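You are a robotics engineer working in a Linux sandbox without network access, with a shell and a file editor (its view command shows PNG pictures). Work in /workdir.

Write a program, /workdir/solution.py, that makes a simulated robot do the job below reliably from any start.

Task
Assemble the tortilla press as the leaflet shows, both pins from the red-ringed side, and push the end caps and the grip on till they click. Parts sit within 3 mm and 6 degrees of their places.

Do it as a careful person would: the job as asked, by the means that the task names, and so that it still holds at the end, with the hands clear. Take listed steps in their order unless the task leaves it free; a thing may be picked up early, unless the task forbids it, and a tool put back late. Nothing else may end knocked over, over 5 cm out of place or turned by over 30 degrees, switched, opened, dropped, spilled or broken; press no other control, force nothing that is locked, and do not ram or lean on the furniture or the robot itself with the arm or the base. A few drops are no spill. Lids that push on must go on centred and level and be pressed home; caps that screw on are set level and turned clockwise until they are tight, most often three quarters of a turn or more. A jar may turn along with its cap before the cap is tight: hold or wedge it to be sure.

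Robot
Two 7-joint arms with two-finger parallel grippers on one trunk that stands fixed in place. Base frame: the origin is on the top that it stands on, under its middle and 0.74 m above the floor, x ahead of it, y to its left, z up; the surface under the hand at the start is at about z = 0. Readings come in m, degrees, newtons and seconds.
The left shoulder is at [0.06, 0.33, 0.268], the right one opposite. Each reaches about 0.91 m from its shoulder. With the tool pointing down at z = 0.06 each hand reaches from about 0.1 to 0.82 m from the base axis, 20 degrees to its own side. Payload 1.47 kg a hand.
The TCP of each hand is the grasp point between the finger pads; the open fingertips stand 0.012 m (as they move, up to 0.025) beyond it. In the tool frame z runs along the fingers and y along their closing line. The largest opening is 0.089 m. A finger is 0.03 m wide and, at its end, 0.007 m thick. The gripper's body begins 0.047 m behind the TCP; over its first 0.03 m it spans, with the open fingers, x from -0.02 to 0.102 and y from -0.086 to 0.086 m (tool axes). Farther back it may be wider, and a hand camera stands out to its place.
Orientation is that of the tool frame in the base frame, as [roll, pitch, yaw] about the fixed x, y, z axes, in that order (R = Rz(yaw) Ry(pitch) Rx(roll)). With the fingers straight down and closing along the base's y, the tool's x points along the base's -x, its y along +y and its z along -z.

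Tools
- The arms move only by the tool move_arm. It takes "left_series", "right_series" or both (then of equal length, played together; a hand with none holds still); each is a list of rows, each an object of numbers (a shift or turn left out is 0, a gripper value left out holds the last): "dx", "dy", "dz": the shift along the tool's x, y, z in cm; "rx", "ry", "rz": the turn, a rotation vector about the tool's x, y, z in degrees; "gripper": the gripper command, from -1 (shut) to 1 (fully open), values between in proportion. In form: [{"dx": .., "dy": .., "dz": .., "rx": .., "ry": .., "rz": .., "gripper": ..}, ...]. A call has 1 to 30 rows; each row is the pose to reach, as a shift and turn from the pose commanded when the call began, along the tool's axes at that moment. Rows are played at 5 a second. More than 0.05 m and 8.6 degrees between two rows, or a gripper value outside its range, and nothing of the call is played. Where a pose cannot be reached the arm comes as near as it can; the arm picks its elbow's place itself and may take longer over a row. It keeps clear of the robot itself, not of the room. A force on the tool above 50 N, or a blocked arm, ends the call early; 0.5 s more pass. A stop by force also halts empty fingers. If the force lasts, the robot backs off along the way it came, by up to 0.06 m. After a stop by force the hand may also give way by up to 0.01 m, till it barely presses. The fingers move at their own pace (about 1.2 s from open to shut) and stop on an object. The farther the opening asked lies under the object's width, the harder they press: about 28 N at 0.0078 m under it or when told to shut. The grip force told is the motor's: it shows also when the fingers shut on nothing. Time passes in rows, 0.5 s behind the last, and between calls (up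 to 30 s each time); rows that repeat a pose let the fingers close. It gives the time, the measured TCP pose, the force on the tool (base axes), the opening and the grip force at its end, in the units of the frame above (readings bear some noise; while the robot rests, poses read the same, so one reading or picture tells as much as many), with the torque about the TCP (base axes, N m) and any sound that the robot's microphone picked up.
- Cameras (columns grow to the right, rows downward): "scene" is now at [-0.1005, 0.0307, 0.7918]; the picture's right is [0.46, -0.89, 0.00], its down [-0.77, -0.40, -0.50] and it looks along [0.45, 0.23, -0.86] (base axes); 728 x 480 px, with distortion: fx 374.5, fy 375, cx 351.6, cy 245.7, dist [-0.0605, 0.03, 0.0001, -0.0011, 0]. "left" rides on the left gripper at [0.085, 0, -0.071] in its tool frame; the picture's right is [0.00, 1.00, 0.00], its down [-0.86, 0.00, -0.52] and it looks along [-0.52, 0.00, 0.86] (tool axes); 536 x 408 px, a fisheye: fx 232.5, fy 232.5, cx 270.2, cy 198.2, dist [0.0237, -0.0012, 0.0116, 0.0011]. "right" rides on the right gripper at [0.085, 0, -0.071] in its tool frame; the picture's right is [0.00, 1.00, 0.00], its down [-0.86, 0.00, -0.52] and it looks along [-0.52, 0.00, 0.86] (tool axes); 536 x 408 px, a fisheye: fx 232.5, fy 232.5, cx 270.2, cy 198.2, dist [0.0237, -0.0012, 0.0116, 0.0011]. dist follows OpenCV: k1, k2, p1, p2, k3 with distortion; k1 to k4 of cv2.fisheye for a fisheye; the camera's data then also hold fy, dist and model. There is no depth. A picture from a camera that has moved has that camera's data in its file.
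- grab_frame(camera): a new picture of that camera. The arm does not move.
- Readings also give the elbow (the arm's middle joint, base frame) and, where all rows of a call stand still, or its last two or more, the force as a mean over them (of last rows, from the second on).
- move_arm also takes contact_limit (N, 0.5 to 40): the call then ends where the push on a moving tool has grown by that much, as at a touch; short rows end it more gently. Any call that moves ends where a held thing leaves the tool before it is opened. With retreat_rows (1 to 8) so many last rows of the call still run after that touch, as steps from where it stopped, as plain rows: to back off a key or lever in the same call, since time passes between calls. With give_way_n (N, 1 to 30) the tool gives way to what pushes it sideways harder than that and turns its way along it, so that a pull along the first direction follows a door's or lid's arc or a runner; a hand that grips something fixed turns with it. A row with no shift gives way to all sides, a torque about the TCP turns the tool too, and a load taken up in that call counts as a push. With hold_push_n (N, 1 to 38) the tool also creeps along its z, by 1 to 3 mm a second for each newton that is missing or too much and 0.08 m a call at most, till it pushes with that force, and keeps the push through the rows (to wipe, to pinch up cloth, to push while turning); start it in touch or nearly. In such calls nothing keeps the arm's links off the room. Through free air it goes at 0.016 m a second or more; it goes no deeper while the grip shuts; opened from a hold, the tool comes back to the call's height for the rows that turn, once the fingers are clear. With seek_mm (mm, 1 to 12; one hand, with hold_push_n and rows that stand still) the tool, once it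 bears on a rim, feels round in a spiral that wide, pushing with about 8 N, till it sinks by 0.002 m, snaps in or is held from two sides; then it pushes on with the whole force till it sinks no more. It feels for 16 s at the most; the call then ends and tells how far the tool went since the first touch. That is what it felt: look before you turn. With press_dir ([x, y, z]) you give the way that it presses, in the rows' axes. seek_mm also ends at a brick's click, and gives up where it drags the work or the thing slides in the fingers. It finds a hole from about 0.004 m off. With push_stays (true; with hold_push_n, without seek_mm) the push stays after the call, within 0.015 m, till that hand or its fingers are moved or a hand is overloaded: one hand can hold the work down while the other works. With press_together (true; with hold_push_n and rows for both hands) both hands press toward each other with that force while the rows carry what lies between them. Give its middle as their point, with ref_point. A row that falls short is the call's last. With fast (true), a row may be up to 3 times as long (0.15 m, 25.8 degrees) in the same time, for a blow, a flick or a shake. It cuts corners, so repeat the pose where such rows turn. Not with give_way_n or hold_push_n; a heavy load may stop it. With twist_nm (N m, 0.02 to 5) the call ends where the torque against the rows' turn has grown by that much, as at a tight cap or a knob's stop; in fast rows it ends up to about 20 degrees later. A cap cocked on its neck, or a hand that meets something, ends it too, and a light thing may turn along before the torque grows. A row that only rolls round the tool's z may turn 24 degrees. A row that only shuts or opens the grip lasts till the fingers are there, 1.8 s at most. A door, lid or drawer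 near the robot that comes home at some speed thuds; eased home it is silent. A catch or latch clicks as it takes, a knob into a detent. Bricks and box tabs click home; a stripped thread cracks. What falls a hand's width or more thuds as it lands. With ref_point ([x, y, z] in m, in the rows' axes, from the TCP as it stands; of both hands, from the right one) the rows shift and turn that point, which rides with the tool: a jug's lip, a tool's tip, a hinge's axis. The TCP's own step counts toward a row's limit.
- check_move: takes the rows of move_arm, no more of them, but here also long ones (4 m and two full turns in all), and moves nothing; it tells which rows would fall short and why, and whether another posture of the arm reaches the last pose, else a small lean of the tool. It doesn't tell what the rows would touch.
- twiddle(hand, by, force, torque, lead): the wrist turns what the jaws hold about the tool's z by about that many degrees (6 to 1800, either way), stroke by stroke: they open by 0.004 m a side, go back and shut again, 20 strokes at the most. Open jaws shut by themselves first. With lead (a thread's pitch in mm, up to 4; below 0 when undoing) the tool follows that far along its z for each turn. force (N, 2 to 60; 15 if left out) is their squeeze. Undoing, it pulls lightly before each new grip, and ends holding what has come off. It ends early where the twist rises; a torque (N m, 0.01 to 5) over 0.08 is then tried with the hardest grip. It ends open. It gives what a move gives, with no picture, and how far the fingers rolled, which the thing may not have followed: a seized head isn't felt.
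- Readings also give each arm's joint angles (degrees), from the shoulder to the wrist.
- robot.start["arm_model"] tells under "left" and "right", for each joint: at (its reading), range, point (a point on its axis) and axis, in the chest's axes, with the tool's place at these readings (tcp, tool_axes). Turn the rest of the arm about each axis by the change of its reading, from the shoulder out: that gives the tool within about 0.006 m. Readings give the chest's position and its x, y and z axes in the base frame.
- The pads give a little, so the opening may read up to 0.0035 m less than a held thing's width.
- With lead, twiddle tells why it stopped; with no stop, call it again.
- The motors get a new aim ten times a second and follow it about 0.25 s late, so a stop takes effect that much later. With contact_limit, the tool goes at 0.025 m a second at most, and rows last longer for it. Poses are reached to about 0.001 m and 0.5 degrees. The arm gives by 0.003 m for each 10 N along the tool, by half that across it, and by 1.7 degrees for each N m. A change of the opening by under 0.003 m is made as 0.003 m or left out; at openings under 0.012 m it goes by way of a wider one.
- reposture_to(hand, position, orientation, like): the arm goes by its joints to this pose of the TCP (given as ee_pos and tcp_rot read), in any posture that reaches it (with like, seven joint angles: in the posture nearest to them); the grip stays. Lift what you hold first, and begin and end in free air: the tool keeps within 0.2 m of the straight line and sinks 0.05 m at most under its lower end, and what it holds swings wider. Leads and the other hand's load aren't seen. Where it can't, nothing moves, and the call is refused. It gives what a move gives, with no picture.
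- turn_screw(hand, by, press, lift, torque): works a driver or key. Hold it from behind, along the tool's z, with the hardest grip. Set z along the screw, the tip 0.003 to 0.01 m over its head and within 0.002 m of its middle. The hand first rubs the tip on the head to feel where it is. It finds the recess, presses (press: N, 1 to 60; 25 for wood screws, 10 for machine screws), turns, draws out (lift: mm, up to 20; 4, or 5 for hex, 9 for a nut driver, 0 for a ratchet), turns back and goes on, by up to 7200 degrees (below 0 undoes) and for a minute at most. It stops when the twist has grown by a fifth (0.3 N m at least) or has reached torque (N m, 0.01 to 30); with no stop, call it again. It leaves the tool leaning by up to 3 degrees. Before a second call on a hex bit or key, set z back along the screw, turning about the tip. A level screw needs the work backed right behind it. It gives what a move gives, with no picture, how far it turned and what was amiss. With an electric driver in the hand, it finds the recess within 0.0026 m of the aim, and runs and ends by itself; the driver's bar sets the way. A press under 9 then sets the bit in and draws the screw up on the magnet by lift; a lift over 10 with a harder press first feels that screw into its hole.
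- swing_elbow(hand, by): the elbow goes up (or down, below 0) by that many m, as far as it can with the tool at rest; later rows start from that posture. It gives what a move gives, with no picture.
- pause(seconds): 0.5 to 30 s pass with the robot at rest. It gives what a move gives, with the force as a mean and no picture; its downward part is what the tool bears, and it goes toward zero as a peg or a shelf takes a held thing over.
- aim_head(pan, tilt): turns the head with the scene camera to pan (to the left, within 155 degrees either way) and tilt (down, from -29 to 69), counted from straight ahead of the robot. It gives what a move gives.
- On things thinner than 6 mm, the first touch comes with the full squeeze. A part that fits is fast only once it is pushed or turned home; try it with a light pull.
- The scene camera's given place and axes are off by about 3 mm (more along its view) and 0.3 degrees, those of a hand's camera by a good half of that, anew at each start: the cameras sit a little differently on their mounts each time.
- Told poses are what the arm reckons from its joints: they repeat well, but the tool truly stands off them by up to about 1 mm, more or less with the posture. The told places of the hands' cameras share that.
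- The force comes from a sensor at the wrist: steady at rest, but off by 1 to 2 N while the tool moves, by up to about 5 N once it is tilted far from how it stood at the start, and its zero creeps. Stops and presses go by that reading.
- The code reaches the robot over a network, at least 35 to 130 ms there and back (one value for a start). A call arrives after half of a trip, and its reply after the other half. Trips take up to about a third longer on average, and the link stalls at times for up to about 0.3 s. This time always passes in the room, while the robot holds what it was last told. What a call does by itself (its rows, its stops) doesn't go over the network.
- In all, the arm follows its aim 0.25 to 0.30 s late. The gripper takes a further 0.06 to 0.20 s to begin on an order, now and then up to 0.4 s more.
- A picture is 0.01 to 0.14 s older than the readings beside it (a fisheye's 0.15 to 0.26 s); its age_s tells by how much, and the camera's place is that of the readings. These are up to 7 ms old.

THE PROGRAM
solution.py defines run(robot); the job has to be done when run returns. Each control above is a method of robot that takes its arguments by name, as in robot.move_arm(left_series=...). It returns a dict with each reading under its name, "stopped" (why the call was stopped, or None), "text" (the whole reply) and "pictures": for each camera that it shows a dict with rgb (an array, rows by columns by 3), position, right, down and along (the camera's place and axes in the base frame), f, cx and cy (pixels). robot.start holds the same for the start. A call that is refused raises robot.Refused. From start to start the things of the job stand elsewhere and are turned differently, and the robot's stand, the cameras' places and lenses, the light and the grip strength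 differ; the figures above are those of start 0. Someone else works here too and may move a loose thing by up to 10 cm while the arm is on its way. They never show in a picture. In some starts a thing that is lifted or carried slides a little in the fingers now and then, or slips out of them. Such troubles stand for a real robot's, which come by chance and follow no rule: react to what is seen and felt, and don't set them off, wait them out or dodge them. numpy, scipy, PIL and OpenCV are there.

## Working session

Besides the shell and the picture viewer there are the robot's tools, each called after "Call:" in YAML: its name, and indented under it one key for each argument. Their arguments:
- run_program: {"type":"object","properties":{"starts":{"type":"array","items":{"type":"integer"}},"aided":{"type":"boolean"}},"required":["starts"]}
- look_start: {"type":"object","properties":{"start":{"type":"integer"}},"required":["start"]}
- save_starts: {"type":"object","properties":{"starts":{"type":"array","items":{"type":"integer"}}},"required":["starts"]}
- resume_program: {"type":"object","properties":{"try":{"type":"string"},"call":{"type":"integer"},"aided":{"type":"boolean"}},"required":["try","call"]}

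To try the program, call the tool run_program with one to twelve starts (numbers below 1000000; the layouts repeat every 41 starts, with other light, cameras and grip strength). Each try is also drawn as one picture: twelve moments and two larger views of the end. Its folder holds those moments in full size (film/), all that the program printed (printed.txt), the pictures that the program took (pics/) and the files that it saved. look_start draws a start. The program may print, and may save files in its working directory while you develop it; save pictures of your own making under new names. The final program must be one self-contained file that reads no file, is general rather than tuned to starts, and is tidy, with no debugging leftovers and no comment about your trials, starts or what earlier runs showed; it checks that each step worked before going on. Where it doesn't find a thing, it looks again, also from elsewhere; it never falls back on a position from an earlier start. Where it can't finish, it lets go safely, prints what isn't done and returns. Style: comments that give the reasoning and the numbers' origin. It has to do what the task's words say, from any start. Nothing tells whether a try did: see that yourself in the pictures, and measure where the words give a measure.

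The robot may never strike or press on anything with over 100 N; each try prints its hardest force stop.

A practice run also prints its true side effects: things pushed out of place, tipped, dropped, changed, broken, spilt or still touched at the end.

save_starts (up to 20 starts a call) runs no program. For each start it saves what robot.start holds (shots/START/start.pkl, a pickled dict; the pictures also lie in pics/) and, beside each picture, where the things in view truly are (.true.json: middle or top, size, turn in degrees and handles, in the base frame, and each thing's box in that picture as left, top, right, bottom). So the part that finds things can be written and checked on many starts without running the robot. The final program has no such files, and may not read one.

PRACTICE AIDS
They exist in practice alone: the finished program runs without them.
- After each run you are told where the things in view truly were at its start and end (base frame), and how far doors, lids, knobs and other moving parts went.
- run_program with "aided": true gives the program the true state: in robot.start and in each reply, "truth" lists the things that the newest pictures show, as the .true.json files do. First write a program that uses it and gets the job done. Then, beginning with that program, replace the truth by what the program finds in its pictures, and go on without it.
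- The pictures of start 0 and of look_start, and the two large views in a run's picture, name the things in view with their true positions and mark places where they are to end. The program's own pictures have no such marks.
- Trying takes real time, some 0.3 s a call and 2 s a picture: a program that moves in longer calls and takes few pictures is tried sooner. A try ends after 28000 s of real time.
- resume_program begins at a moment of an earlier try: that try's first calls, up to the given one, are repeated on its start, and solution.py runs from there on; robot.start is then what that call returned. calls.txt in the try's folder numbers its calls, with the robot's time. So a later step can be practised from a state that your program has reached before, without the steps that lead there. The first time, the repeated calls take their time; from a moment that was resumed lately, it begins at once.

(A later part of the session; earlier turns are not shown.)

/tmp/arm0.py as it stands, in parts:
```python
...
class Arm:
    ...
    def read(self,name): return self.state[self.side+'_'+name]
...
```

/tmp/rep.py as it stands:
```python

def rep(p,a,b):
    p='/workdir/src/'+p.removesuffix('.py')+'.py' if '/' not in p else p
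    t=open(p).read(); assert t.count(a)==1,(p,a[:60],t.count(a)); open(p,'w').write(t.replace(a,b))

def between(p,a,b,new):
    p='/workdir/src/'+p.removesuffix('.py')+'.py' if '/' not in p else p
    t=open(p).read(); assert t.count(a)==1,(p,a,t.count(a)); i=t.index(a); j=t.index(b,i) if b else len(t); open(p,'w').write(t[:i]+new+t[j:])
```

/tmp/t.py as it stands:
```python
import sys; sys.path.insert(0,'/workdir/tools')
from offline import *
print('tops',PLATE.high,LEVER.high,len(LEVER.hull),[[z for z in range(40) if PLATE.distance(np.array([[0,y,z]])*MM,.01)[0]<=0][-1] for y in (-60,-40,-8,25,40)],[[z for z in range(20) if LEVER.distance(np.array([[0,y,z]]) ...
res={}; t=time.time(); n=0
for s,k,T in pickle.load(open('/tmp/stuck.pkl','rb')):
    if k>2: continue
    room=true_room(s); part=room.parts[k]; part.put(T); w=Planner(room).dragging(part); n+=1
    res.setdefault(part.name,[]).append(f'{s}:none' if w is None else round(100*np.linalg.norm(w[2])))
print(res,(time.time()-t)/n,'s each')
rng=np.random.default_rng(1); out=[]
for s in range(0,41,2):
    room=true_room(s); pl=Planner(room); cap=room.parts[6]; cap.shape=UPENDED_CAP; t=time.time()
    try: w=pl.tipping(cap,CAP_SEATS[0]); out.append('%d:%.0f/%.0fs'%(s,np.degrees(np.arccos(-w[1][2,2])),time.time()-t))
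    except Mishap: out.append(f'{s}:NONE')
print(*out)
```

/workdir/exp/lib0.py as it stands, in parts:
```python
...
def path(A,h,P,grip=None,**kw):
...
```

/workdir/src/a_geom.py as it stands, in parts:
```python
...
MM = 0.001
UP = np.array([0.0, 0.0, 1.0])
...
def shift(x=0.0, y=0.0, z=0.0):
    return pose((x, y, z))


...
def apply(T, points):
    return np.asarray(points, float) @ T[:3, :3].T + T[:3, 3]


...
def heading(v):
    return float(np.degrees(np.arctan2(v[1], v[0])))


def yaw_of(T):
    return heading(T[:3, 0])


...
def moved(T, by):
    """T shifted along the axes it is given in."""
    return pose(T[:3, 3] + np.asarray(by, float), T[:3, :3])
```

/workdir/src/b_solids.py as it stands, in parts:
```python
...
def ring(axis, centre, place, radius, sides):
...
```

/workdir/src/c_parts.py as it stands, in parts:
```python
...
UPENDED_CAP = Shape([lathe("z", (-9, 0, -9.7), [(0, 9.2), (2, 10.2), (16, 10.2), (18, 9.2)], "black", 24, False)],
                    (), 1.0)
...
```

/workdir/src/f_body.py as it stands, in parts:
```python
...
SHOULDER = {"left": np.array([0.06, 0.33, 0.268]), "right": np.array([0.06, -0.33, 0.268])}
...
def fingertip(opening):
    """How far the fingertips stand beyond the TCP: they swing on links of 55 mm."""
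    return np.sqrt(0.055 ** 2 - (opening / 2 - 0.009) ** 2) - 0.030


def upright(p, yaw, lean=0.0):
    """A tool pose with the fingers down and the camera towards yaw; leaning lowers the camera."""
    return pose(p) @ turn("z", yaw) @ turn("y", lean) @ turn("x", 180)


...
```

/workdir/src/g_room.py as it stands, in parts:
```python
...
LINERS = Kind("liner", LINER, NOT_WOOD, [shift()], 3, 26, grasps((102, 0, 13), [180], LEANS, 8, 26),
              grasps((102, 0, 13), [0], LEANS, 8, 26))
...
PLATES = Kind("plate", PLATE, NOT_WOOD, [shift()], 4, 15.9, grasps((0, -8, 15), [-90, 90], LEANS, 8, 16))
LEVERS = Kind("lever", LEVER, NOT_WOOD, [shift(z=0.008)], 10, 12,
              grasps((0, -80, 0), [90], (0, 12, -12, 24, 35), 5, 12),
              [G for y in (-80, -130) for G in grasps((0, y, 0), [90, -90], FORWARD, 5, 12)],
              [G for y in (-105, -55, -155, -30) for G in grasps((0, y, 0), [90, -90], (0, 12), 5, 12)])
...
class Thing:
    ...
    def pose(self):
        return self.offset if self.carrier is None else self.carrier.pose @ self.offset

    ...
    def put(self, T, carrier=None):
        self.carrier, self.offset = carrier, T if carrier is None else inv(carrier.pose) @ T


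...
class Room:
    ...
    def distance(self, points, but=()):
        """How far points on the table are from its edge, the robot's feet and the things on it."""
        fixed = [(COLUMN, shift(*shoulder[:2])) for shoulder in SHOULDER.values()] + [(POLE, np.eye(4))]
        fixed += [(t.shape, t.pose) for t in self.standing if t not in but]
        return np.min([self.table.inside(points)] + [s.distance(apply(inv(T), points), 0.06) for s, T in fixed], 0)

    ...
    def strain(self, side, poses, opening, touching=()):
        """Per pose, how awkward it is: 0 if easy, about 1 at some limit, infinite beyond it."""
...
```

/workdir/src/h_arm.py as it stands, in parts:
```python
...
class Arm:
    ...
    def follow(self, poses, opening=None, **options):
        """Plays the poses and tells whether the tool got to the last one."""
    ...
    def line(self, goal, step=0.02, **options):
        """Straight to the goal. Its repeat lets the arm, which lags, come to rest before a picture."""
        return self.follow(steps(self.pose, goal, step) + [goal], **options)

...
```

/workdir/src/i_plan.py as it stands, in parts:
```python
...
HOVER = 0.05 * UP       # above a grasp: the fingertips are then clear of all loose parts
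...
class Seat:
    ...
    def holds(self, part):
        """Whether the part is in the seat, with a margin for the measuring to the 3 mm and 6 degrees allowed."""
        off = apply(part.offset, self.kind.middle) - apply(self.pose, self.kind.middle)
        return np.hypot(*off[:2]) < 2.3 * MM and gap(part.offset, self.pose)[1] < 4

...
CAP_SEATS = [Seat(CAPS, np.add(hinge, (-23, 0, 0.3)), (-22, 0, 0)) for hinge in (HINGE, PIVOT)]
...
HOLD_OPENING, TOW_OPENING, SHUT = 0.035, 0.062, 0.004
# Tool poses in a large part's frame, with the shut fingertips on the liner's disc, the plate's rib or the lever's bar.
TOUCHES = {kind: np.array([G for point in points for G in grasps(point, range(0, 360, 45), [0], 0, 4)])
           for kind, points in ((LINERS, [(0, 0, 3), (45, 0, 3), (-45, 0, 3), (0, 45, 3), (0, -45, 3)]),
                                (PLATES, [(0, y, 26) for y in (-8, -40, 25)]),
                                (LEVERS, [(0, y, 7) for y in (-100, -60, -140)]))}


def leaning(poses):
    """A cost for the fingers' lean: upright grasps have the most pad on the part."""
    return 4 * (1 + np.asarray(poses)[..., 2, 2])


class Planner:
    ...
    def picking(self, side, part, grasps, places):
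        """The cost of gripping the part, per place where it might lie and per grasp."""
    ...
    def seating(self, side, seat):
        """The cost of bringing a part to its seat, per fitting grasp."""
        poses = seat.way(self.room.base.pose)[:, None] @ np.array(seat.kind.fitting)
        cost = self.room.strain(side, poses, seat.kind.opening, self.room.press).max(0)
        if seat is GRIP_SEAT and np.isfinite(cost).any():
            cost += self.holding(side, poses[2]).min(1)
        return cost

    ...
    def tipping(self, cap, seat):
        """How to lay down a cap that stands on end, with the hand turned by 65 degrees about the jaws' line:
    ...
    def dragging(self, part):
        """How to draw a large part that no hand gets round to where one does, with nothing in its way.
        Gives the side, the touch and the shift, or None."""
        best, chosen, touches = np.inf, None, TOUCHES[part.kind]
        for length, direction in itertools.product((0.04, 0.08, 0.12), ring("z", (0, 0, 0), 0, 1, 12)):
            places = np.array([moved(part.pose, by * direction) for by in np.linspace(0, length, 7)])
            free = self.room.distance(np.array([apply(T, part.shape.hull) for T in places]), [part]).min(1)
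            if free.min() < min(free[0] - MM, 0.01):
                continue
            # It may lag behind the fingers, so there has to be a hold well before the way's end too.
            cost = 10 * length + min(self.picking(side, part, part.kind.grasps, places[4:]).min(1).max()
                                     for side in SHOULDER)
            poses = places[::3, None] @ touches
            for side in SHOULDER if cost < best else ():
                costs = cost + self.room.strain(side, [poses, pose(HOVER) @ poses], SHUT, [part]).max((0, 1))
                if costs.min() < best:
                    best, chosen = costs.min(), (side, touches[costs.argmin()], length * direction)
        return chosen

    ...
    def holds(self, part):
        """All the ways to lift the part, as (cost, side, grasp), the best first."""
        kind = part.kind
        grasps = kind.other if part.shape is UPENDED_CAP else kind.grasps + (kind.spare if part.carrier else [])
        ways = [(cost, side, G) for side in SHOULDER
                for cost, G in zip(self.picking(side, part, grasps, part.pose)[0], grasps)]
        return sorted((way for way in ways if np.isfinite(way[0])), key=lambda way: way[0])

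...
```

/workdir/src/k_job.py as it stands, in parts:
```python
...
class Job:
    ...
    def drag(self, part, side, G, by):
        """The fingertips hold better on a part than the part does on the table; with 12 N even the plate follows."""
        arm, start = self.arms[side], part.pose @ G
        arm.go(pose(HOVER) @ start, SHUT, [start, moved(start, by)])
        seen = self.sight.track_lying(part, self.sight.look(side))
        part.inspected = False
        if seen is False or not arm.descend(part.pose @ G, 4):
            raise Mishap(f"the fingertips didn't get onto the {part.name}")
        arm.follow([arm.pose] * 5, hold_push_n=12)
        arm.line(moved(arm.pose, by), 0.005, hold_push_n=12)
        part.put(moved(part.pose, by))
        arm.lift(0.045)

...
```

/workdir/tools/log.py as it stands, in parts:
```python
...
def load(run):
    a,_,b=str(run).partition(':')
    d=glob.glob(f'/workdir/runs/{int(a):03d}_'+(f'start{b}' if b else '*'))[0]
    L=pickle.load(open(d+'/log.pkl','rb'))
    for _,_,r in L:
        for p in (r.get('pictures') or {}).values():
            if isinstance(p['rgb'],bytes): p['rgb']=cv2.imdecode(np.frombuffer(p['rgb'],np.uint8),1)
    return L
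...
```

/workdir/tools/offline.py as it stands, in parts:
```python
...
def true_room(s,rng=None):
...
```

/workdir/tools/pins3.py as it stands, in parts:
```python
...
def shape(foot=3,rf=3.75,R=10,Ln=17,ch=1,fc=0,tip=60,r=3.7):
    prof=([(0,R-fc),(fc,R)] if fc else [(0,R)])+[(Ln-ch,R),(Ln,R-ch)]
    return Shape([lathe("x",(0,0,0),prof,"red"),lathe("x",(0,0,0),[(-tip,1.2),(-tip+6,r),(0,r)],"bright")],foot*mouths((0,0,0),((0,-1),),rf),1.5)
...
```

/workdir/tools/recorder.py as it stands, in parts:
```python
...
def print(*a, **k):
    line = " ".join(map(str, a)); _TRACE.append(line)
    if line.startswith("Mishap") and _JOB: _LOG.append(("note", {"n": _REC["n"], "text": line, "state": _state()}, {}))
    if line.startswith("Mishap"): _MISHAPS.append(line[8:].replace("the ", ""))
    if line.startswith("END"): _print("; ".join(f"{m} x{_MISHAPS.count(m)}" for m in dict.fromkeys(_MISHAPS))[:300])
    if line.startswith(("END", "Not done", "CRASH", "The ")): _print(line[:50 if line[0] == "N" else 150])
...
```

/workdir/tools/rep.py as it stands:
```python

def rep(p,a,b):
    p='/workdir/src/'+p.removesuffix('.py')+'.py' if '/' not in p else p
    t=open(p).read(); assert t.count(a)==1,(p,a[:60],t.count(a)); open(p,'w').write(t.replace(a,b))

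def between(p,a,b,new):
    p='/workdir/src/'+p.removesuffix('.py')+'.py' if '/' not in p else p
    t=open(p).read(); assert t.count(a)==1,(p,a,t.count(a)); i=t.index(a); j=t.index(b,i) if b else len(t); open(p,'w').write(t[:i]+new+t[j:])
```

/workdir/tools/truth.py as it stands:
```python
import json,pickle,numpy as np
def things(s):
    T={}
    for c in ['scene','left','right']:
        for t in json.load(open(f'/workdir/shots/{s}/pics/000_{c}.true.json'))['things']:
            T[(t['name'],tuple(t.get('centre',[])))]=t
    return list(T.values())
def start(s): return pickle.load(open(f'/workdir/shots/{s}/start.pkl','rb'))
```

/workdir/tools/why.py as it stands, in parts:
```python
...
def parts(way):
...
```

```bash
cd /workdir; cat src/j_sight.py; cat tools/recorder.py
```

```text
# ----------------------------------------------------------------------------
# Looking: finding the things, and measuring them again before each use
# ----------------------------------------------------------------------------

# The share of a thing's edges that must show where they should: to find it, and to know it again.
# Plain parts show nearly all of theirs; on the base, metal often stands against metal.
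FOUND = {BASES: 0.45, PLATES: 0.6, LINERS: 0.75, LEVERS: 0.6, GRIPS: 0.75, PINS: 0.6, CAPS: 0.75}
KNOWN = {BASES: 0.45, PLATES: 0.6, LINERS: 0.7, LEVERS: 0.4, GRIPS: 0.7, PINS: 0.6, CAPS: 0.78}


class Sight:
    def __init__(self, link, room, arms):
        self.link, self.room, self.arms = link, room, arms
        self.mounts = {side: np.eye(4) for side in arms}
        self.finger_views = {side: [] for side in arms}

    def look(self, camera):
        """A picture with its camera's true place, and with the robot's own body masked out.
        Its `near` twin is for what the hand holds, which nothing but that hand can hide."""
        data = self.link.call("grab_frame", camera=camera)["pictures"][camera]
        picture = Picture(data)
        if camera in self.arms:
            self.arms[camera].pose = picture.frame @ inv(CAMERA)
            self.calibrate(self.arms[camera], data)
            picture.frame = picture.frame @ self.mounts[camera]
            picture.cover(apply(self.arms[camera].pose, piece) for piece in hand_outline(self.arms[camera].opening))
        picture.near = copy.copy(picture)
        for arm in self.arms.values():
            middles, radii = arm.posture.balls()
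            first = -6 if arm.side == camera else 0
            picture.cover_balls(middles[0, first:], radii[first:])
            picture.cover(apply(shift(*SHOULDER[arm.side][:2]), solid.corners) for solid in COLUMN.solids)
        picture.cover(solid.corners for solid in POLE.solids)
        return picture

    def calibrate(self, arm, data):
        """The cameras sit up to 3 mm off on their mounts. The open fingers show by how much."""
        views, nominal = self.finger_views[arm.side], pose(CAMERA[:3, 3])
        if arm.opening > OPEN - 0.5 * MM and len(views) < 5:
            views.append(Picture(data, CAMERA))
            seen = Fit(FINGER_EDGES, nominal, views, (2, 2, 2, 0.17, 0.17, 0.17), 16).pose
            self.mounts[arm.side] = inv(CAMERA) @ nominal @ inv(seen) @ CAMERA

    def look_round(self):
        pictures = []
        for pan in (-45, 0, 45):
            self.link.call("aim_head", pan=pan, tilt=60)
            pictures.append(self.look("scene"))
        return pictures

    def view(self, points, normal, height):
        """Takes a hand that holds nothing large to where it sees the most of a face at these points, and looks."""
        options, aim = [], points.mean(0) * (1, 1, 0) + height * UP
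        offsets = np.linspace(-1, 1, 5) * (0.08 + height)
        # The hands stay ahead of the robot's feet; between these and the camera's pole it is too tight.
        aim[0] = max(aim[0], 0.1)
        poses = np.array([upright(aim + (x, y, 0), yaw) for x in offsets for y in offsets for yaw in range(0, 360, 30)
                          if aim[0] + x >= 0.1])
        for side, arm in self.arms.items():
            if arm.gripping and (arm.load is None or arm.load.kind in (LINERS, PLATES)):
                continue
            lens, posture, gain = copy.copy(self.finger_views[side][0]), Posture(side, poses), []
            lens.cover(hand_outline(OPEN))
            for T in poses:
                lens.frame = T @ CAMERA
                shown = lens.shows(lens.project(points), border=40) & ~POLE.hides(lens.frame[:3, 3], points)
                gain.append(np.mean(np.sqrt(lens.density(points, normal)) * shown))
            cost = (self.room.strain(side, poses, OPEN) + np.abs(posture.roll - arm.posture.roll[0]) / 400
                    + np.linalg.norm(poses[:, :3, 3] - arm.pose[:3, 3], axis=1) - 25 * (height + 0.07) * np.array(gain))
            if arm.other.gripping:
                cost += 2
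                cost[apart(posture.balls(), arm.other.posture.balls())[:, 0] < 0.04] = np.inf
            options += [(c, side, T) for c, T, g in zip(cost, poses, gain) if np.isfinite(c) and g > 0]
        for _ in range(4):
            if not options:
                break
            _, side, T = min(options, key=lambda option: option[0])
            with contextlib.suppress(Mishap):
                self.arms[side].go(T, None if self.arms[side].gripping else OPEN)
                return self.look(side)
            options = [option for option in options if option[1] != side or gap(option[2], T)[0] > 0.02]
        return None

    def fill_in(self, pictures, sought=None):
        """Adds the hands' views of those stretches of the table that the pictures miss or show too small:
        of the wide ones, or, for a thing that is still sought, of every nook."""
        room, table = self.room, self.room.table
        points = Plan([], table.frame, table.half, 0.01).points
        wanted = np.min([np.linalg.norm((points - s)[..., :2], axis=-1) for s in SHOULDER.values()], 0) < 0.75
        if sought:
            screens = self.screens([sought])
            wanted &= room.distance(points, [sought]) > 0.01
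        else:
            screens = [(LEAFLET, room.leaflet.pose)]
            wanted &= room.distance(points, room.parts + [room.base, room.rest]) > 0.03
            wanted &= apply(inv(room.leaflet.pose), points)[..., 1] < 0
        for _ in range(8 if sought else 5):
            # A cap needs some 6 pixels across to be noticed.
            wanted &= Plan(pictures, table.frame, table.half, 0.01, screens).density < 0.08
            if not ndimage.binary_erosion(wanted, np.ones((1, 1) if sought else (3, 3))).any():
                break
            unseen = ndimage.gaussian_filter(wanted.astype(float), 5) * wanted
            near = wanted & (np.linalg.norm(points - points.reshape(-1, 3)[unseen.argmax()], axis=-1) < 0.15)
            pictures = pictures + list(filter(None, [self.view(points[near][::3], UP, 0.2)]))
            wanted &= ~near
        return pictures

    def survey(self):
        room = self.room
        pictures = [self.look(side) for side in self.arms] + self.look_round()
        room.table = Table(pictures)
        room.leaflet.put(find_leaflet(pictures, room.table).pose)
        room.table.face(room.leaflet.pose)
        missing = self.search([room.base] + room.parts, self.fill_in(pictures))
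        for thing in missing:
            self.find(thing)
        self.place_rest()

    def place_rest(self):
        """The rest, wood on wood, hardly shows. It stands under the shafts of the two pins, 59 mm apart."""
        a, b = (part for part in self.room.parts if part.kind is PINS)
        if a.carrier is b.carrier is None and abs(np.linalg.norm(a.middle - b.middle) - 0.059) < 0.01:
            yaw = heading(a.middle - b.middle) + 90
            yaw += 180 * (abs(wrap(yaw - yaw_of(a.pose + b.pose))) > 90)
            self.room.rest.put(flat(*(a.middle + b.middle)[:2] / 2, yaw) @ pose(-PINS.middle))

    def screens(self, but):
        return [(t.shape, t.pose) for t in self.room.things if t not in but and t is not self.room.rest]

    def search(self, things, pictures, around=None):
        """Looks for things all over the table, or within 0.14 m of a point. Gives those not found."""
        room, missing = self.room, list(things)
        frame, half = room.table.frame, room.table.half + 0.05
        if around is not None:
            frame, half = shift(*around[:2]), (0.3, 0.3)
        # The large things go first, to be masked out for the small ones. The three discs look alike
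        # from afar, so each disc goes to the thing whose edges it fits best.
        for kinds in ((BASES, PLATES, LINERS), (LEVERS,), (GRIPS,), (PINS,), (CAPS,)):
            offers, unknown = [], missing + [t for t in room.parts if t.carrier in missing]
            for kind in kinds:
                if any(thing.kind is kind for thing in missing):
                    plan = Plan(pictures, frame @ shift(z=kind.level), half, screens=self.screens(unknown))
                    allowed = np.minimum(room.table.inside(plan.points),
                                         LEAFLET.distance(apply(inv(room.leaflet.pose), plan.points), 0.05)) > 0.02
                    if around is not None:
                        allowed &= np.linalg.norm((plan.points - around)[..., :2], axis=-1) < 0.14
                    offers += self.offers(kind, plan, allowed, pictures, self.screens(unknown))
            taken = []
            for _, kind, fit in sorted(offers, key=lambda offer: -offer[0]):
                thing, middle = next((t for t in missing if t.kind is kind), None), apply(fit.pose, kind.middle)
                if thing and all(np.linalg.norm(middle - t.middle) > 0.6 * t.kind.size for t in taken):
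                    thing.put(fit.pose)
                    thing.shape, thing.inspected = fit.shape, kind in (LINERS, PLATES)
                    missing.remove(thing)
                    taken.append(thing)
        return missing

    def stances(self, kind, spot):
        """One view hardly tells a pin's height. It is on the rest, unless that is known to stand elsewhere."""
        rest = self.room.rest
        if kind is PINS and (rest.offset is None or np.linalg.norm(
                np.abs(apply(inv(rest.pose), spot))[:2] - (0.008, 0.029)) < 0.02):
            return [1]
        return range(len(kind.stances))

    def offers(self, kind, plan, allowed, pictures, screens):
        """Fits at the likeliest places. The footprint of a pin's head or a cap doesn't tell its direction. A pin's
        head fits either way round, so the amount of its matching edges decides, not their share."""
        def fitted(T, shape=kind.shape):
            return Fit(shape, T, [picture], (6, 6, 0, 0, 0, 10), 16 if riders else 8, screens,
                       level(T @ pose(kind.middle)), riders)

        merit = Fit.evidence if kind is PINS else lambda fit: fit.score
        riders = self.room.riders if kind is BASES else ()
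        all_round = {PINS: range(0, 360, 8), CAPS: range(0, 360, 30)}.get(kind)
        matches = plan.matches(kind.shape, kind.middle, kind.colour, allowed, 3, 360 if all_round else 6)
        for score, x, y, yaws in (match for match in matches if match[0] > 0.25):
            yaws = all_round or [*yaws[:3], yaws[0] + 180]
            if riders:
                # They blur the base's footprint, so its last pose and turns close to it are tried too.
                yaws += [yaw_of(self.room.base.pose) + turned for turned in range(-20, 21, 10)]
            poses = [kind.lying(x, y, yaw, stance) for stance in self.stances(kind, (x, y, 0)) for yaw in yaws]
            poses += [self.room.base.pose] if riders else []
            picture = max(pictures, key=lambda p: Edges(p, kind.shape, poses[0], 1, screens).weight.sum())
            fit = max(map(fitted, poses), key=merit)
            fit = max(fit, fitted(kind.turned(fit.pose, 180)), key=merit)
            # Only a hand's camera shows a cap large enough to tell if it stands: that outline then scores 0.1 more.
            if kind is CAPS and picture.fisheye:
                upended = fitted(fit.pose, UPENDED_CAP)
                fit = upended if upended.score > fit.score + 0.05 else fit
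            if fit.score > FOUND[kind]:
                yield score * fit.score, kind, fit

    def search_near(self, thing, picture):
        """Whether the picture shows the thing near its last place. A large part may have fallen onto the press,
        and the press may have been moved meanwhile."""
        room, last = self.room, thing.pose
        beside_press = thing.kind in LARGE and np.linalg.norm((thing.middle - room.base.middle)[:2]) < 0.3
        found = not self.search([thing], [picture], thing.middle)
        if not beside_press or found and gap(thing.pose, room.settled(thing, thing.pose))[0] < 0.002:
            return found
        if not self.track_base(picture):
            with room.without(thing):
                self.search([room.base], [picture], room.base.middle)
        return self.search_on_press(thing, picture, last) or found

    def search_on_press(self, part, picture, last):
        """Tries the ways in which the part can lie on the press within 6 cm and 15 degrees of its last pose."""
        def fitted(x, y, yaw, spread, reach):
            T = self.room.settled(part, kind.lying(x, y, yaw))
            return Fit(kind.shape, T, [picture], spread, reach, self.screens([part]), level(T @ pose(kind.middle)))

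        kind, offsets = part.kind, np.arange(-0.06, 0.07, 0.02)
        fits = sorted((fitted(*apply(last, kind.middle)[:2] + (x, y), yaw_of(last) + turned, (10, 10, 0, 0, 0, 8), 16)
                       for x in offsets for y in offsets for turned in (0, 15, -15)), key=Fit.evidence)
        best = max((fitted(*apply(fit.pose, kind.middle)[:2], yaw_of(fit.pose), (5, 5, 2, 2, 2, 4), 8)
                    for fit in fits[-12:]), key=Fit.evidence)
        if best.score > KNOWN[kind]:
            raised = apply(best.pose, kind.middle)[2] - kind.stances[0][2, 3]
            part.put(best.pose, self.room.base if raised > 0.004 else None)
        return best.score > KNOWN[kind]

    def find(self, thing, picture=None):
        """Finds a thing that isn't where it was: nearby first, then anywhere, from all sides."""
        thing.inspected = False
        if thing.offset is not None:
            if picture and not self.search([thing], [picture], thing.middle):
                return
            picture = self.view(thing.middle + 0.06 * ring("z", (0, 0, 0), 0, 1, 8), UP, 0.2)
            if picture and self.search_near(thing, picture):
                return
        pictures = self.fill_in(self.look_round())
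        if self.search([thing], pictures) and self.search([thing], self.fill_in(pictures, thing)):
            raise Mishap(f"the {thing.name} is nowhere to be seen")

    def track(self, thing, picture, tight, loose, pivot=None, guesses=(), sure=0, doubt=None):
        """Measures a thing again. It is taken to be within `tight` of its last pose, unless it fits clearly
        better within `loose`: one view can't tell all freedoms apart. Guesses (pose, reach, the gain that they
        need) are tried while the score is poor or under `sure`, or if that pose was a rough one. Tells whether
        the thing is there, or None if too little of its place shows or the score lies in the range of `doubt`."""
        on_metal = thing.kind is PLATES and thing.carrier is self.room.base
        screens, known = self.screens([thing]), KNOWN[BASES if on_metal else thing.kind]
        pivot = level(thing.pose @ pose(thing.kind.middle)) if pivot is None else pivot
        # Looking far for edges, a faint one may be taken over by a strong neighbour.
        near, far = (Fit(thing.shape, thing.pose, [picture], tight, reach, screens, pivot) for reach in (2, 6))
        best = far if far.score > near.score + 0.03 else near
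        if best.count < 12:
            return None
        for T, reach, gain in itertools.chain([(thing.pose, 16, 0.05)], guesses):
            fit = Fit(thing.shape, T, [picture], loose, reach, screens, pivot)
            if fit.score > best.score + gain and fit.count > 0.5 * best.count:
                best = fit
            if best.score > max(known + 0.15, sure) and thing.inspected:
                break
        if doubt and doubt[0] < best.score < doubt[1]:
            return None
        if best.score > known:
            lying_lever = thing.kind is LEVERS and not isinstance(thing.carrier, Arm)
            thing.put(self.endwise(picture, best.pose, screens) if lying_lever else best.pose, thing.carrier)
        return bool(best.score > known)

    def endwise(self, picture, T, screens):
        """The lever's long edges fit anywhere along it, and the gleam on its eye can pass for the bar's end.
        So it is slid along with only the edges across it counting. To move it takes 2.5 more of their samples."""
        def evidence(slid):
            edges = Edges(picture, LEVER, slid, 2, screens)
            crosswise = edges.weight * (np.abs(LEVER.tangents[edges.index, 1]) < 0.7)
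            return crosswise @ (np.minimum(edges.pull(slid, 0.9)[2], 1) - 0.3)

        shifts = np.arange(-24, 25) * 0.75 * MM
        found = np.array([evidence(T @ shift(0, by)) for by in shifts])
        return T @ shift(0, shifts[found.argmax()]) if found.max() > found[22:27].max() + 2.5 else T

    def track_lying(self, part, picture):
        """On the table a lever scores over 0.85; moved along itself, it still gets 0.6 by its long edges."""
        slides = range(-120, 121, 15) if part.kind is LEVERS and part.carrier is None else ()
        guesses = ((part.pose @ shift(0, by * MM), 16, 0.05) for by in slides)
        return self.track(part, picture, (3, 3, 0, 0, 0, 4), (8, 8, 0, 0, 0, 10), guesses=guesses, sure=0.85)

    def track_base(self, picture):
        """Once the plate hides most of the base, what lies on it helps to find it again."""
        base = self.room.base

        def guesses():
            yield Fit(BASE, base.pose, [picture], (8, 8, 0, 0, 0, 4), 16, self.screens(self.room.press),
                      riders=self.room.riders).pose, 8, 0.05
            for x, y, yaw in itertools.product((0, -0.006, 0.006), (0, -0.006, 0.006), (0, -2.5, 2.5)):
                yield base.pose @ flat(x, y, yaw), 4, 0.05

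        # A plate held over it shades the few edges that still show, and the shadow's border may pass for one.
        # A base that has moved scores under 0.2.
        shaded = any(arm.load and arm.load.kind is PLATES for arm in self.arms.values())
        found = self.track(base, picture, (1.5, 1.5, 0.3, 0, 0, 0.5), (8, 8, 0.3, 0, 0, 4), guesses=guesses(),
                           doubt=(0.3, 0.7) if shaded else None)
        # It stands on the table; its measured height only takes up the camera's own error.
        base.put(flat(*base.pose[:2, 3], yaw_of(base.pose), np.clip(base.pose[2, 3], -0.8 * MM, 0.8 * MM)))
        return found

    def track_load(self, arm, picture):
        """The jaws centre a part and square it, but between them its weight may make it tip, and a heavy one
        sink. From above that hardly shows on a narrow part, so there it is only believed on strong evidence."""
        part = arm.load
        pads = level(arm.pose @ shift(z=fingertip(arm.opening) - 0.008))
        tips = [0] if part.kind is CAPS else (0, 7, -7, 14, -14, 22, -22, 32)
        guesses = ((pads @ shift(z=-sunk * MM) @ turn("y", tipped) @ inv(pads) @ part.pose, 8, 0.1)
                   for tipped in tips for sunk in ((0, 6, 12) if part.kind in LARGE else [0]))
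        # Flat flanks lie truer in the pads than a picture can tell.
        askew = 0 if part.kind in (PLATES, LINERS) else 0.5
        sinking, tipping = {CAPS: (6, 1.5), LEVERS: (1.5, 1), PINS: (1.5, 6)}.get(part.kind, (6, 6))
        tight, loose = (0.4, 0.3, 0.7, 0, 0.5, askew), (1, 0.5, sinking, 0, tipping, 2 * askew)
        if part.kind is PINS:
            # Its tip sinks by 1.3 mm a degree, and a good fit, which scores over 0.85, tells its slope to a degree.
            return self.track(part, picture.near, (1, 0.5, 1.5, 0, 4, 1), loose, pads, guesses, sure=0.85)
        return self.track(part, picture.near, tight, loose, pads, guesses)

    def hole(self, picture, T):
        """How much darker the middle of the end face at T is than its rim; None if it doesn't show."""
        inner, outer = (apply(T, np.vstack([ring("x", (0, 0, 0), 0, r, 12) for r in radii]) * MM)
                        for radii in ((1, 2.5), (7, 8)))
        if T[:3, 0] @ unit(picture.frame[:3, 3] - T[:3, 3]) < 0.35 or not picture.shows(picture.project(outer)).all():
            return None
        inner, outer = (np.median(picture.sample(picture.tones, picture.project(p))[:, 0]) for p in (inner, outer))
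        return 1 - (inner + 3) / (outer + 3)

    def roundness(self, picture, T):
        """How much the tone varies across the lever where its spigot would be: on the flat bar it doesn't."""
        points = [[(x, y, 5.5) for x in range(-3, 4)] for y in range(-222, -181, 5)]
        tones = picture.sample(picture.tones, picture.project(apply(T, np.array(points) * MM)))
        return np.median(np.linalg.norm(tones.std(1), axis=-1)) / (tones[..., 0].mean() + 20)

    def open_end(self, part, picture):
        """Caps and the grip are alike at both ends but for the hole, and a cap is about as long as it is thick.
        So each end is looked at in turn, till the hole shows: its middle is 0.4 to 0.8 darker than its rim.
        A cap that shows none all round stands on end."""
        def refit(T):
            return Fit(part.shape, T, [picture], (2, 2, 0, 0, 0, 4), 8, self.screens([part])).pose

        ends = [refit(part.kind.turned(part.pose, a)) for a in ((0, 180, 90, 270) if part.kind is CAPS else (0, 180))]
        darkness = [self.hole(picture, T) for T in ends]
        for k, T in enumerate(ends):
            if darkness[k] is None and max(d or 0 for d in darkness) < 0.45:
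                picture = self.view(T[None, :3, 3], T[:3, 0], 0.07)
                if picture:
                    ends[k] = refit(T)
                    darkness[k] = self.hole(picture, ends[k])
        darkness = [0.25 if d is None else d for d in darkness]
        if part.kind is CAPS and max(darkness) < 0.15:
            part.shape = UPENDED_CAP
        return ends[int(np.argmax(darkness))]

    def inspect(self, part):
        """A close look, which also tells which end is which."""
        height = 0.06 + 0.4 * np.ptp(part.shape.hull, axis=0).max()
        for _ in range(3):
            picture = self.view(apply(part.pose, part.shape.hull), UP, height)
            before = part.middle
            if picture is None or not self.search_near(part, picture):
                self.find(part)
                picture = None
            elif np.linalg.norm(part.middle - before) < 0.03:
                break
        if picture and part.shape in (CAP, GRIP):
            part.put(self.open_end(part, picture))
        elif picture and part.kind is LEVERS and part.carrier is None:
            part.put(max((part.pose, LEVERS.turned(part.pose, 180)), key=lambda T: self.roundness(picture, T)))
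        elif picture and part.kind is BASES:
            self.track_base(picture)
        elif part.kind is PINS:
            self.place_rest()
        part.inspected = True

    def review(self, spot):
        """Where a hand has met something, the things within its girth and a move's 10 cm are in doubt."""
        for thing in [self.room.base] + self.room.parts:
            if thing.carrier is None and thing.offset is not None:
                if thing.shape.distance(apply(inv(thing.pose), spot[None]), 0)[0] < 0.18:
                    thing.inspected = False
                    if thing.kind is not BASES:
                        self.inspect(thing)


# ---- development only ----
import pickle as _pickle, time as _time, traceback as _tb
_TRACE, _MISHAPS, _print = [], [], print
def print(*a, **k):
    line = " ".join(map(str, a)); _TRACE.append(line)
    if line.startswith("Mishap") and _JOB: _LOG.append(("note", {"n": _REC["n"], "text": line, "state": _state()}, {}))
    if line.startswith("Mishap"): _MISHAPS.append(line[8:].replace("the ", ""))
    if line.startswith("END"): _print("; ".join(f"{m} x{_MISHAPS.count(m)}" for m in dict.fromkeys(_MISHAPS))[:300])
    if line.startswith(("END", "Not done", "CRASH", "The ")): _print(line[:50 if line[0] == "N" else 150])
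_LOG, _REC = [], {"truth": None, "n": 0, "t": 0}


_JOB = []
def _state():
    job = _JOB[0]; room = job.room
    return {"things": [(t.name, None if t.offset is None else t.pose, t.carrier and getattr(t.carrier, "side", "base"), t.inspected) for t in [room.leaflet, room.rest, room.base] + room.parts],
            "table": room.table and (room.table.frame, room.table.half), "arms": {s: (a.pose, a.gripping) for s, a in job.arms.items()}, "mounts": dict(job.sight.mounts)}
_job_init = Job.__init__
def _job(self, robot):
    _job_init(self, robot); _JOB[:] = [self]
Job.__init__ = _job


class _Recorder:
    def __init__(self, robot):
        self._robot, self.start, self.Refused = robot, robot.start, robot.Refused
        _LOG.append(("start", {}, robot.start))

    def __getattr__(self, name):
        def call(**kw):
            try:
                reply = getattr(self._robot, name)(**kw)
            except self.Refused as e:
                _LOG.append((name, kw, {"refused": str(e)})); print("   REFUSED", name, e)
                raise
            _LOG.append((name, kw, reply)); _REC["n"] += 1
            _REC["t"] = reply.get("time_s", _REC["t"])
            odd = {k: str(v)[:150] for k, v in reply.items() if v and ("reach" in k or "short" in k or k in ("stopped", "heard"))}
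            if name == "move_arm":
                side = "left" if "left_series" in kw else "right"
                if odd or "contact_limit" in kw:
                    print(f"   #{_REC['n']} t={_REC['t']} {side[0]} lim={kw.get('contact_limit')} F={reply[side+'_wrist_force']} w={reply[side+'_opening']}", " ".join("TOUCH" if "as was asked" in v else "LEFT" if "left the tool" in v else f"{k}={v}" for k, v in odd.items()))
            elif name == "swing_elbow": print("   swing", kw, reply[kw["hand"] + "_joint angles"])
            return reply
        return call


def _show(T):
    return "(%.1f %.1f %.1f | %.1f %.1f %.1f)" % (*(T[:3, 3] * 1000), *Rotation.from_matrix(T[:3, :3]).as_euler("xyz", True))


def _trace(cls, name, after=None):
    inner = getattr(cls, name)
    def outer(self, *a, **k):
        label = " ".join(x.name if isinstance(x, Thing) else x.side if isinstance(x, Arm) else "" for x in a).strip()
        if after is None: print(f"#{_REC['n']} t={_REC['t']} {name} {label}")
        r = inner(self, *a, **k)
        if after is not None: after(self, r, *a)
        return r
    setattr(cls, name, outer)


_fits = []
_fit_init = Fit.__init__
def _fit(self, *a, **k):
    _fit_init(self, *a, **k); _fits.append(self); del _fits[4:-1]
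Fit.__init__ = _fit
_track = Sight.track
def _track2(self, thing, picture, *a, **k):
    T = thing.pose; del _fits[:]; r = _track(self, thing, picture, *a, **k)
    _LOG.append(("track", {"name": thing.name, "n": _REC["n"], "before": T, "after": thing.pose, "frame": picture.frame, "held": isinstance(thing.carrier, Arm), "screens": [(t.name, t.pose) for t in self.room.things if t is not thing], "blind": np.packbits(picture.blind), "ok": r, "scores": [f.score for f in _fits], "hand": getattr(thing.carrier, "side", None) and thing.carrier.pose}, {}))
    print(f"   #{_REC['n']} track {thing.name}{' held' if isinstance(thing.carrier, Arm) else ''} {r} {'/'.join('%.2f' % f.score for f in _fits)} n={_fits[-1].count:.0f} d={_show(inv(T) @ thing.pose)}")
    return r
Sight.track = _track2
def _searched(self, r, things, *a):
    print(f"   #{_REC['n']} search", "; ".join(t.name + (" MISSING" if t in r else _show(t.pose)) for t in things))
_trace(Sight, "search", _searched)
_trace(Sight, "hole", lambda self, r, *a: print("   hole", r) if r is not None else None)
_unwind = Arm.unwind
def _unwind2(self):
    j = self.reading("joint angles"); _unwind(self)
    if abs(j[2]) > 100 and not self.gripping: print(f"   #{_REC['n']} unwind", self.side, j, self.reading("joint angles"))
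Arm.unwind = _unwind2
_holds = Seat.holds
def _holds2(self, part):
    r = _holds(self, part); print("   seated", part.name, r, _show(inv(self.pose) @ part.offset)); return r
Seat.holds = _holds2
_trace(Job, "lower", lambda self, r, *a: print("   lowered to %.1f" % (r * 1000)))
_trace(Job, "slide", lambda self, r, *a: print("   short by %.1f" % (r * 1000)))
_trace(Job, "true_up", lambda self, r, *a: print("   trued", a[0].name, "%.1f" % (1000 * apply(a[0].offset - a[1].pose, a[0].kind.middle)[0])))
_pick = Job.pick
def _pick2(self, arm, part, G, *a):
    print(f"#{_REC['n']} t={_REC['t']} pick {part.name} {arm.side} lean {np.degrees(np.arccos(-G[2, 2])):.0f} at {_show(part.pose)}")
    return _pick(self, arm, part, G, *a)
Job.pick = _pick2
for _c, _ns in ((Job, "lay present click_cap make_reachable recover true_up roll_over"), (Sight, "find inspect review")):
    for _n in _ns.split():
        if hasattr(_c, _n): _trace(_c, _n)
_run = run


def run(robot):
    np.set_printoptions(precision=4, suppress=True, linewidth=200)
    t = _time.process_time()
    try:
        _run(_Recorder(robot))
    except Exception:
        print("CRASH", _tb.format_exc().splitlines()[-1]); print(_tb.format_exc())
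    finally:
        print(f"END calls={_REC['n']} t={_REC['t']} cpu={_time.process_time() - t:.0f}")
        for _, _, r in _LOG:
            for d in (r.get("pictures") or {}).values():
                if not isinstance(d["rgb"], bytes): d["rgb"] = cv2.imencode(".png", np.ascontiguousarray(d["rgb"]))[1].tobytes()
        open("trace.txt", "w").write("\n".join(_TRACE) + "\n")
        with open("log.pkl", "wb") as f:
            _pickle.dump(_LOG, f)


if "_TEST" in globals(): _TEST()
```

```bash
cd /workdir; export OMP_NUM_THREADS=1 OPENBLAS_NUM_THREADS=1; cat > /tmp/t2.py <<'E'
import sys; sys.path.insert(0,'/workdir/tools')
from offline import *
for s,k,T in pickle.load(open('/tmp/stuck.pkl','rb')):
    if k>2: continue
    room=true_room(s); part=room.parts[k]; part.put(T); pl=Planner(room); w=pl.dragging(part)
    if w is not None: continue
    print('---',s,part.name,part.pose[:2,3],round(yaw_of(part.pose)))
    touches=TOUCHES[part.kind]
    for side in SHOULDER:
        poses=part.pose@touches
        c=room.strain(side,[poses,pose(HOVER)@poses],SHUT,[part]).max(0); print(side,'touches ok',np.isfinite(c).sum(),c.min())
    for length in (.04,.08,.12):
        out=[]
        for direction in ring("z",(0,0,0),0,1,12):
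            places=np.array([moved(part.pose,by*direction) for by in np.linspace(0,length,7)])
            free=room.distance(np.array([apply(T,part.shape.hull) for T in places]),[part]).min(1)
            ok=not free.min()<min(free[0]-MM,.01)
            cost=min(pl.picking(side,part,part.kind.grasps,places[4:]).min(1).max() for side in SHOULDER)
            out.append('%d:%s%s'%(heading(direction),'F' if ok else '-','H' if np.isfinite(cost) else '-'))
        print(length,*out, 'free0 %.3f'%free[0])
E
python3 /tmp/t2.py; python3 /tmp/t.py
```

```text
--- 6 liner [ 0.217 -0.417] 175
left touches ok 0 inf
right touches ok 0 inf
0.04 14:FH 45:FH 75:-- 105:-- 135:-- 165:-- -165:-- -135:FH -105:FH -75:FH -45:FH -15:FH free0 0.015
0.08 14:FH 45:F- 75:-- 105:-- 135:-- 165:-- -165:-- -135:F- -105:-H -75:-H -45:FH -15:FH free0 0.015
0.12 14:F- 45:-- 75:-- 105:-- 135:-- 165:-- -165:-- -135:-- -105:-H -75:-H -45:-H -15:FH free0 0.015
--- 20 liner [ 0.184 -0.428] 176
left touches ok 0 inf
right touches ok 0 inf
0.04 14:F- 45:-- 75:-- 105:-- 135:-- 165:-- -165:-- -135:F- -105:F- -75:FH -45:FH -15:FH free0 0.014
0.08 14:FH 45:-- 75:-- 105:-- 135:-- 165:-- -165:-- -135:F- -105:-H -75:-H -45:-H -15:FH free0 0.014
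0.12 14:FH 45:-- 75:-- 105:-- 135:-- 165:-- -165:-- -135:FH -105:-H -75:-H -45:-H -15:FH free0 0.014
--- 25 lever [0.204 0.329] -46
left touches ok 0 inf
right touches ok 0 inf
0.04 14:-H 45:FH 75:-H 105:-- 135:-- 165:-- -165:FH -135:F- -105:-- -75:-H -45:-H -15:-H free0 0.015
0.08 14:-H 45:FH 75:-- 105:-- 135:-- 165:-- -165:-H -135:F- -105:-- -75:-H -45:-H -15:-H free0 0.015
0.12 14:-H 45:FH 75:-- 105:-- 135:-- 165:-- -165:-H -135:F- -105:-- -75:-H -45:-H -15:-H free0 0.015
--- 25 lever [0.206 0.325] -46
left touches ok 0 inf
right touches ok 0 inf
0.04 14:-H 45:FH 75:FH 105:-- 135:-- 165:-- -165:FH -135:-- -105:-- -75:-- -45:-H -15:-H free0 0.011
0.08 14:-H 45:FH 75:-- 105:-- 135:-- 165:-- -165:-H -135:-- -105:-- -75:-H -45:-H -15:-H free0 0.011
0.12 14:-H 45:FH 75:-- 105:-- 135:-- 165:-- -165:-H -135:-- -105:-- -75:-H -45:-H -15:-H free0 0.011
--- 30 lever [0.149 0.055] -43
left touches ok 0 inf
right touches ok 0 inf
0.04 14:F- 45:FH 75:-H 105:-H 135:-- 165:-- -165:-- -135:F- -105:F- -75:-H -45:FH -15:F- free0 0.018
0.08 14:-- 45:FH 75:-H 105:-H 135:-- 165:-- -165:-- -135:F- -105:-H -75:-H -45:-H -15:-- free0 0.018
0.12 14:-- 45:FH 75:-H 105:-H 135:-- 165:-- -165:-- -135:FH -105:-H -75:-H -45:-- -15:-- free0 0.018
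--- 30 lever [0.134 0.044] -43
left touches ok 0 inf
right touches ok 0 inf
0.04 14:FH 45:FH 75:-- 105:-- 135:-- 165:-- -165:-- -135:F- -105:F- -75:FH -45:-- -15:F- free0 0.016
0.08 14:-- 45:FH 75:-H 105:-H 135:-- 165:-- -165:-- -135:FH -105:F- -75:-H -45:-H -15:-- free0 0.016
0.12 14:-- 45:FH 75:-H 105:-H 135:-- 165:-- -165:-H -135:FH -105:FH -75:-H -45:-- -15:-- free0 0.016
--- 33 plate [0.041 0.488] -92
left touches ok 0 inf
right touches ok 0 inf
0.04 14:FH 45:FH 75:FH 105:FH 135:FH 165:F- -165:-- -135:-- -105:-- -75:-- -45:-- -15:-H free0 0.011
0.08 14:FH 45:FH 75:FH 105:FH 135:FH 165:-- -165:-- -135:-- -105:-- -75:-- -45:-- -15:-H free0 0.011
0.12 14:FH 45:FH 75:FH 105:FH 135:-H 165:-H -165:-- -135:-- -105:-- -75:-- -45:-- -15:-H free0 0.011
tops [0.084 0.084 0.025] [0.006 0.008 0.008] 39 [4, 25, 25, 25, 25] [7, 7, 7]
{'liner': [4, 4, 4, 4, '6:none', 4, 4, 4, 4, 4, 4, 4, 4, 4, 4, '20:none', 4, 4, 4, 4, 4, 4, 4, 4, 4, 4], 'lever': [4, 4, 4, 4, 4, 4, '25:none', '25:none', '30:none', 4, '30:none', 4, 4], 'plate': [4, 4, 4, 4, 4, 4, '33:none', 4]} 0.46043446723451004 s each
0:35/1s 2:35/1s 4:35/1s 6:NONE 8:35/0s 10:24/1s 12:35/0s 14:NONE 16:24/1s 18:NONE 20:NONE 22:24/1s 24:35/1s 26:24/1s 28:35/1s 30:35/1s 32:24/1s 34:35/0s 36:35/1s 38:24/2s 40:24/1s
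```

```bash
cd /workdir; export OMP_NUM_THREADS=1 OPENBLAS_NUM_THREADS=1; cat > /tmp/e.py <<'E'
exec(open('/workdir/tools/rep.py').read())
between('i_plan',"# Tool poses in a large part's frame","\n\ndef leaning",'''# Tool poses in a large part's frame, with the shut fingertips on the liner's disc, the plate's rib or the lever's bar.
TOUCHES = {kind: np.array([upright(np.array(point) * MM, yaw, lean) @ shift(-0.015 * np.sign(lean), 0, -fingertip(SHUT))
                           for point in points for yaw in range(0, 360, 45) for lean in (0, 25, -25)])
           for kind, points in ((LINERS, [(0, 0, 3), (45, 0, 3), (-45, 0, 3), (0, 45, 3), (0, -45, 3)]),
                                (PLATES, [(0, y, 25) for y in (-8, -35, 25)]),
                                (LEVERS, [(0, y, 7.5) for y in (-100, -60, -140)]))}
''')
rep('i_plan','''                costs = cost + self.room.strain(side, [poses, pose(HOVER) @ poses], SHUT, [part]).max((0, 1))
''','''                strain = self.room.strain(side, [poses, pose(HOVER) @ poses], SHUT, [part]).max((0, 1))
                costs = cost + strain + leaning(touches)
''')
rep('k_job','''        arm.follow([arm.pose] * 5, hold_push_n=12)
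        arm.line(moved(arm.pose, by), 0.005, hold_push_n=12)
''','''        pressing = dict(hold_push_n=12, press_dir=(-UP @ arm.pose[:3, :3]).tolist())
        arm.follow([arm.pose] * 5, **pressing)
        arm.line(moved(arm.pose, by), 0.005, **pressing)
''')
E
python3 /tmp/e.py; python3 /tmp/t2.py; cat > /tmp/t3.py <<'E'
import sys; sys.path.insert(0,'/workdir/tools')
from offline import *
for s in range(41):
  for k in (6,7):
    try: room=true_room(s)
    except Exception: continue
    pl=Planner(room); cap=room.parts[k]; cap.shape=UPENDED_CAP
    try: w=pl.tipping(cap,CAP_SEATS[k-6])
    except Mishap:
        h=pl.holds(cap)
        print(s,k,cap.pose[:2,3],'holds',len(h),[(round(c,1),sd[0],round(np.degrees(np.arccos(-G[2,2])))) for c,sd,G in h[:5]],'seating',[np.min(pl.seating(sd,CAP_SEATS[k-6])).round(1) for sd in SHOULDER])
E
python3 /tmp/t3.py
```

```text
--- 25 lever [0.204 0.329] -46
left touches ok 0 inf
right touches ok 0 inf
0.04 14:-H 45:FH 75:-H 105:-- 135:-- 165:-- -165:FH -135:F- -105:-- -75:-H -45:-H -15:-H free0 0.015
0.08 14:-H 45:FH 75:-- 105:-- 135:-- 165:-- -165:-H -135:F- -105:-- -75:-H -45:-H -15:-H free0 0.015
0.12 14:-H 45:FH 75:-- 105:-- 135:-- 165:-- -165:-H -135:F- -105:-- -75:-H -45:-H -15:-H free0 0.015
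--- 25 lever [0.206 0.325] -46
left touches ok 0 inf
right touches ok 0 inf
0.04 14:-H 45:FH 75:FH 105:-- 135:-- 165:-- -165:FH -135:-- -105:-- -75:-- -45:-H -15:-H free0 0.011
0.08 14:-H 45:FH 75:-- 105:-- 135:-- 165:-- -165:-H -135:-- -105:-- -75:-H -45:-H -15:-H free0 0.011
0.12 14:-H 45:FH 75:-- 105:-- 135:-- 165:-- -165:-H -135:-- -105:-- -75:-H -45:-H -15:-H free0 0.011
3 6 [ 0.171 -0.614] holds 12 [(np.float64(0.0), 'r', 0), (np.float64(0.0), 'r', 0), (np.float64(0.0), 'r', 0), (np.float64(0.0), 'r', 0), (np.float64(0.1), 'r', 12)] seating [np.float64(inf), np.float64(inf)]
6 6 [ 0.236 -0.585] holds 12 [(np.float64(0.0), 'r', 0), (np.float64(0.0), 'r', 0), (np.float64(0.0), 'r', 0), (np.float64(0.0), 'r', 0), (np.float64(0.1), 'r', 12)] seating [np.float64(inf), np.float64(inf)]
7 6 [ 0.115 -0.029] holds 4 [(np.float64(0.5), 'l', 24), (np.float64(0.5), 'r', 24), (np.float64(0.6), 'l', 24), (np.float64(0.6), 'r', 24)] seating [np.float64(inf), np.float64(inf)]
9 6 [ 0.176 -0.61 ] holds 13 [(np.float64(0.0), 'r', 0), (np.float64(0.0), 'r', 0), (np.float64(0.0), 'r', 0), (np.float64(0.1), 'r', 12), (np.float64(0.1), 'r', 12)] seating [np.float64(inf), np.float64(inf)]
11 6 [ 0.214 -0.098] holds 26 [(np.float64(0.0), 'l', 0), (np.float64(0.0), 'l', 0), (np.float64(0.0), 'l', 0), (np.float64(0.0), 'r', 0), (np.float64(0.0), 'r', 0)] seating [np.float64(inf), np.float64(inf)]
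13 6 [ 0.199 -0.097] holds 28 [(np.float64(0.0), 'l', 0), (np.float64(0.0), 'l', 0), (np.float64(0.0), 'l', 0), (np.float64(0.0), 'r', 0), (np.float64(0.0), 'r', 0)] seating [np.float64(inf), np.float64(inf)]
14 6 [ 0.193 -0.516] holds 7 [(np.float64(0.1), 'r', 12), (np.float64(0.3), 'r', 24), (np.float64(0.4), 'r', 24), (np.float64(0.5), 'r', 12), (np.float64(0.5), 'r', 24)] seating [np.float64(inf), np.float64(inf)]
18 6 [ 0.095 -0.088] holds 11 [(np.float64(0.1), 'l', 12), (np.float64(0.2), 'l', 12), (np.float64(0.2), 'r', 12), (np.float64(0.3), 'l', 24), (np.float64(0.3), 'r', 24)] seating [np.float64(inf), np.float64(inf)]
20 6 [ 0.233 -0.573] holds 13 [(np.float64(0.0), 'r', 0), (np.float64(0.0), 'r', 0), (np.float64(0.0), 'r', 0), (np.float64(0.1), 'r', 12), (np.float64(0.1), 'r', 12)] seating [np.float64(inf), np.float64(inf)]
23 6 [ 0.131 -0.037] holds 12 [(np.float64(0.1), 'l', 12), (np.float64(0.1), 'r', 12), (np.float64(0.2), 'l', 0), (np.float64(0.2), 'r', 0), (np.float64(0.4), 'l', 24)] seating [np.float64(inf), np.float64(inf)]
```

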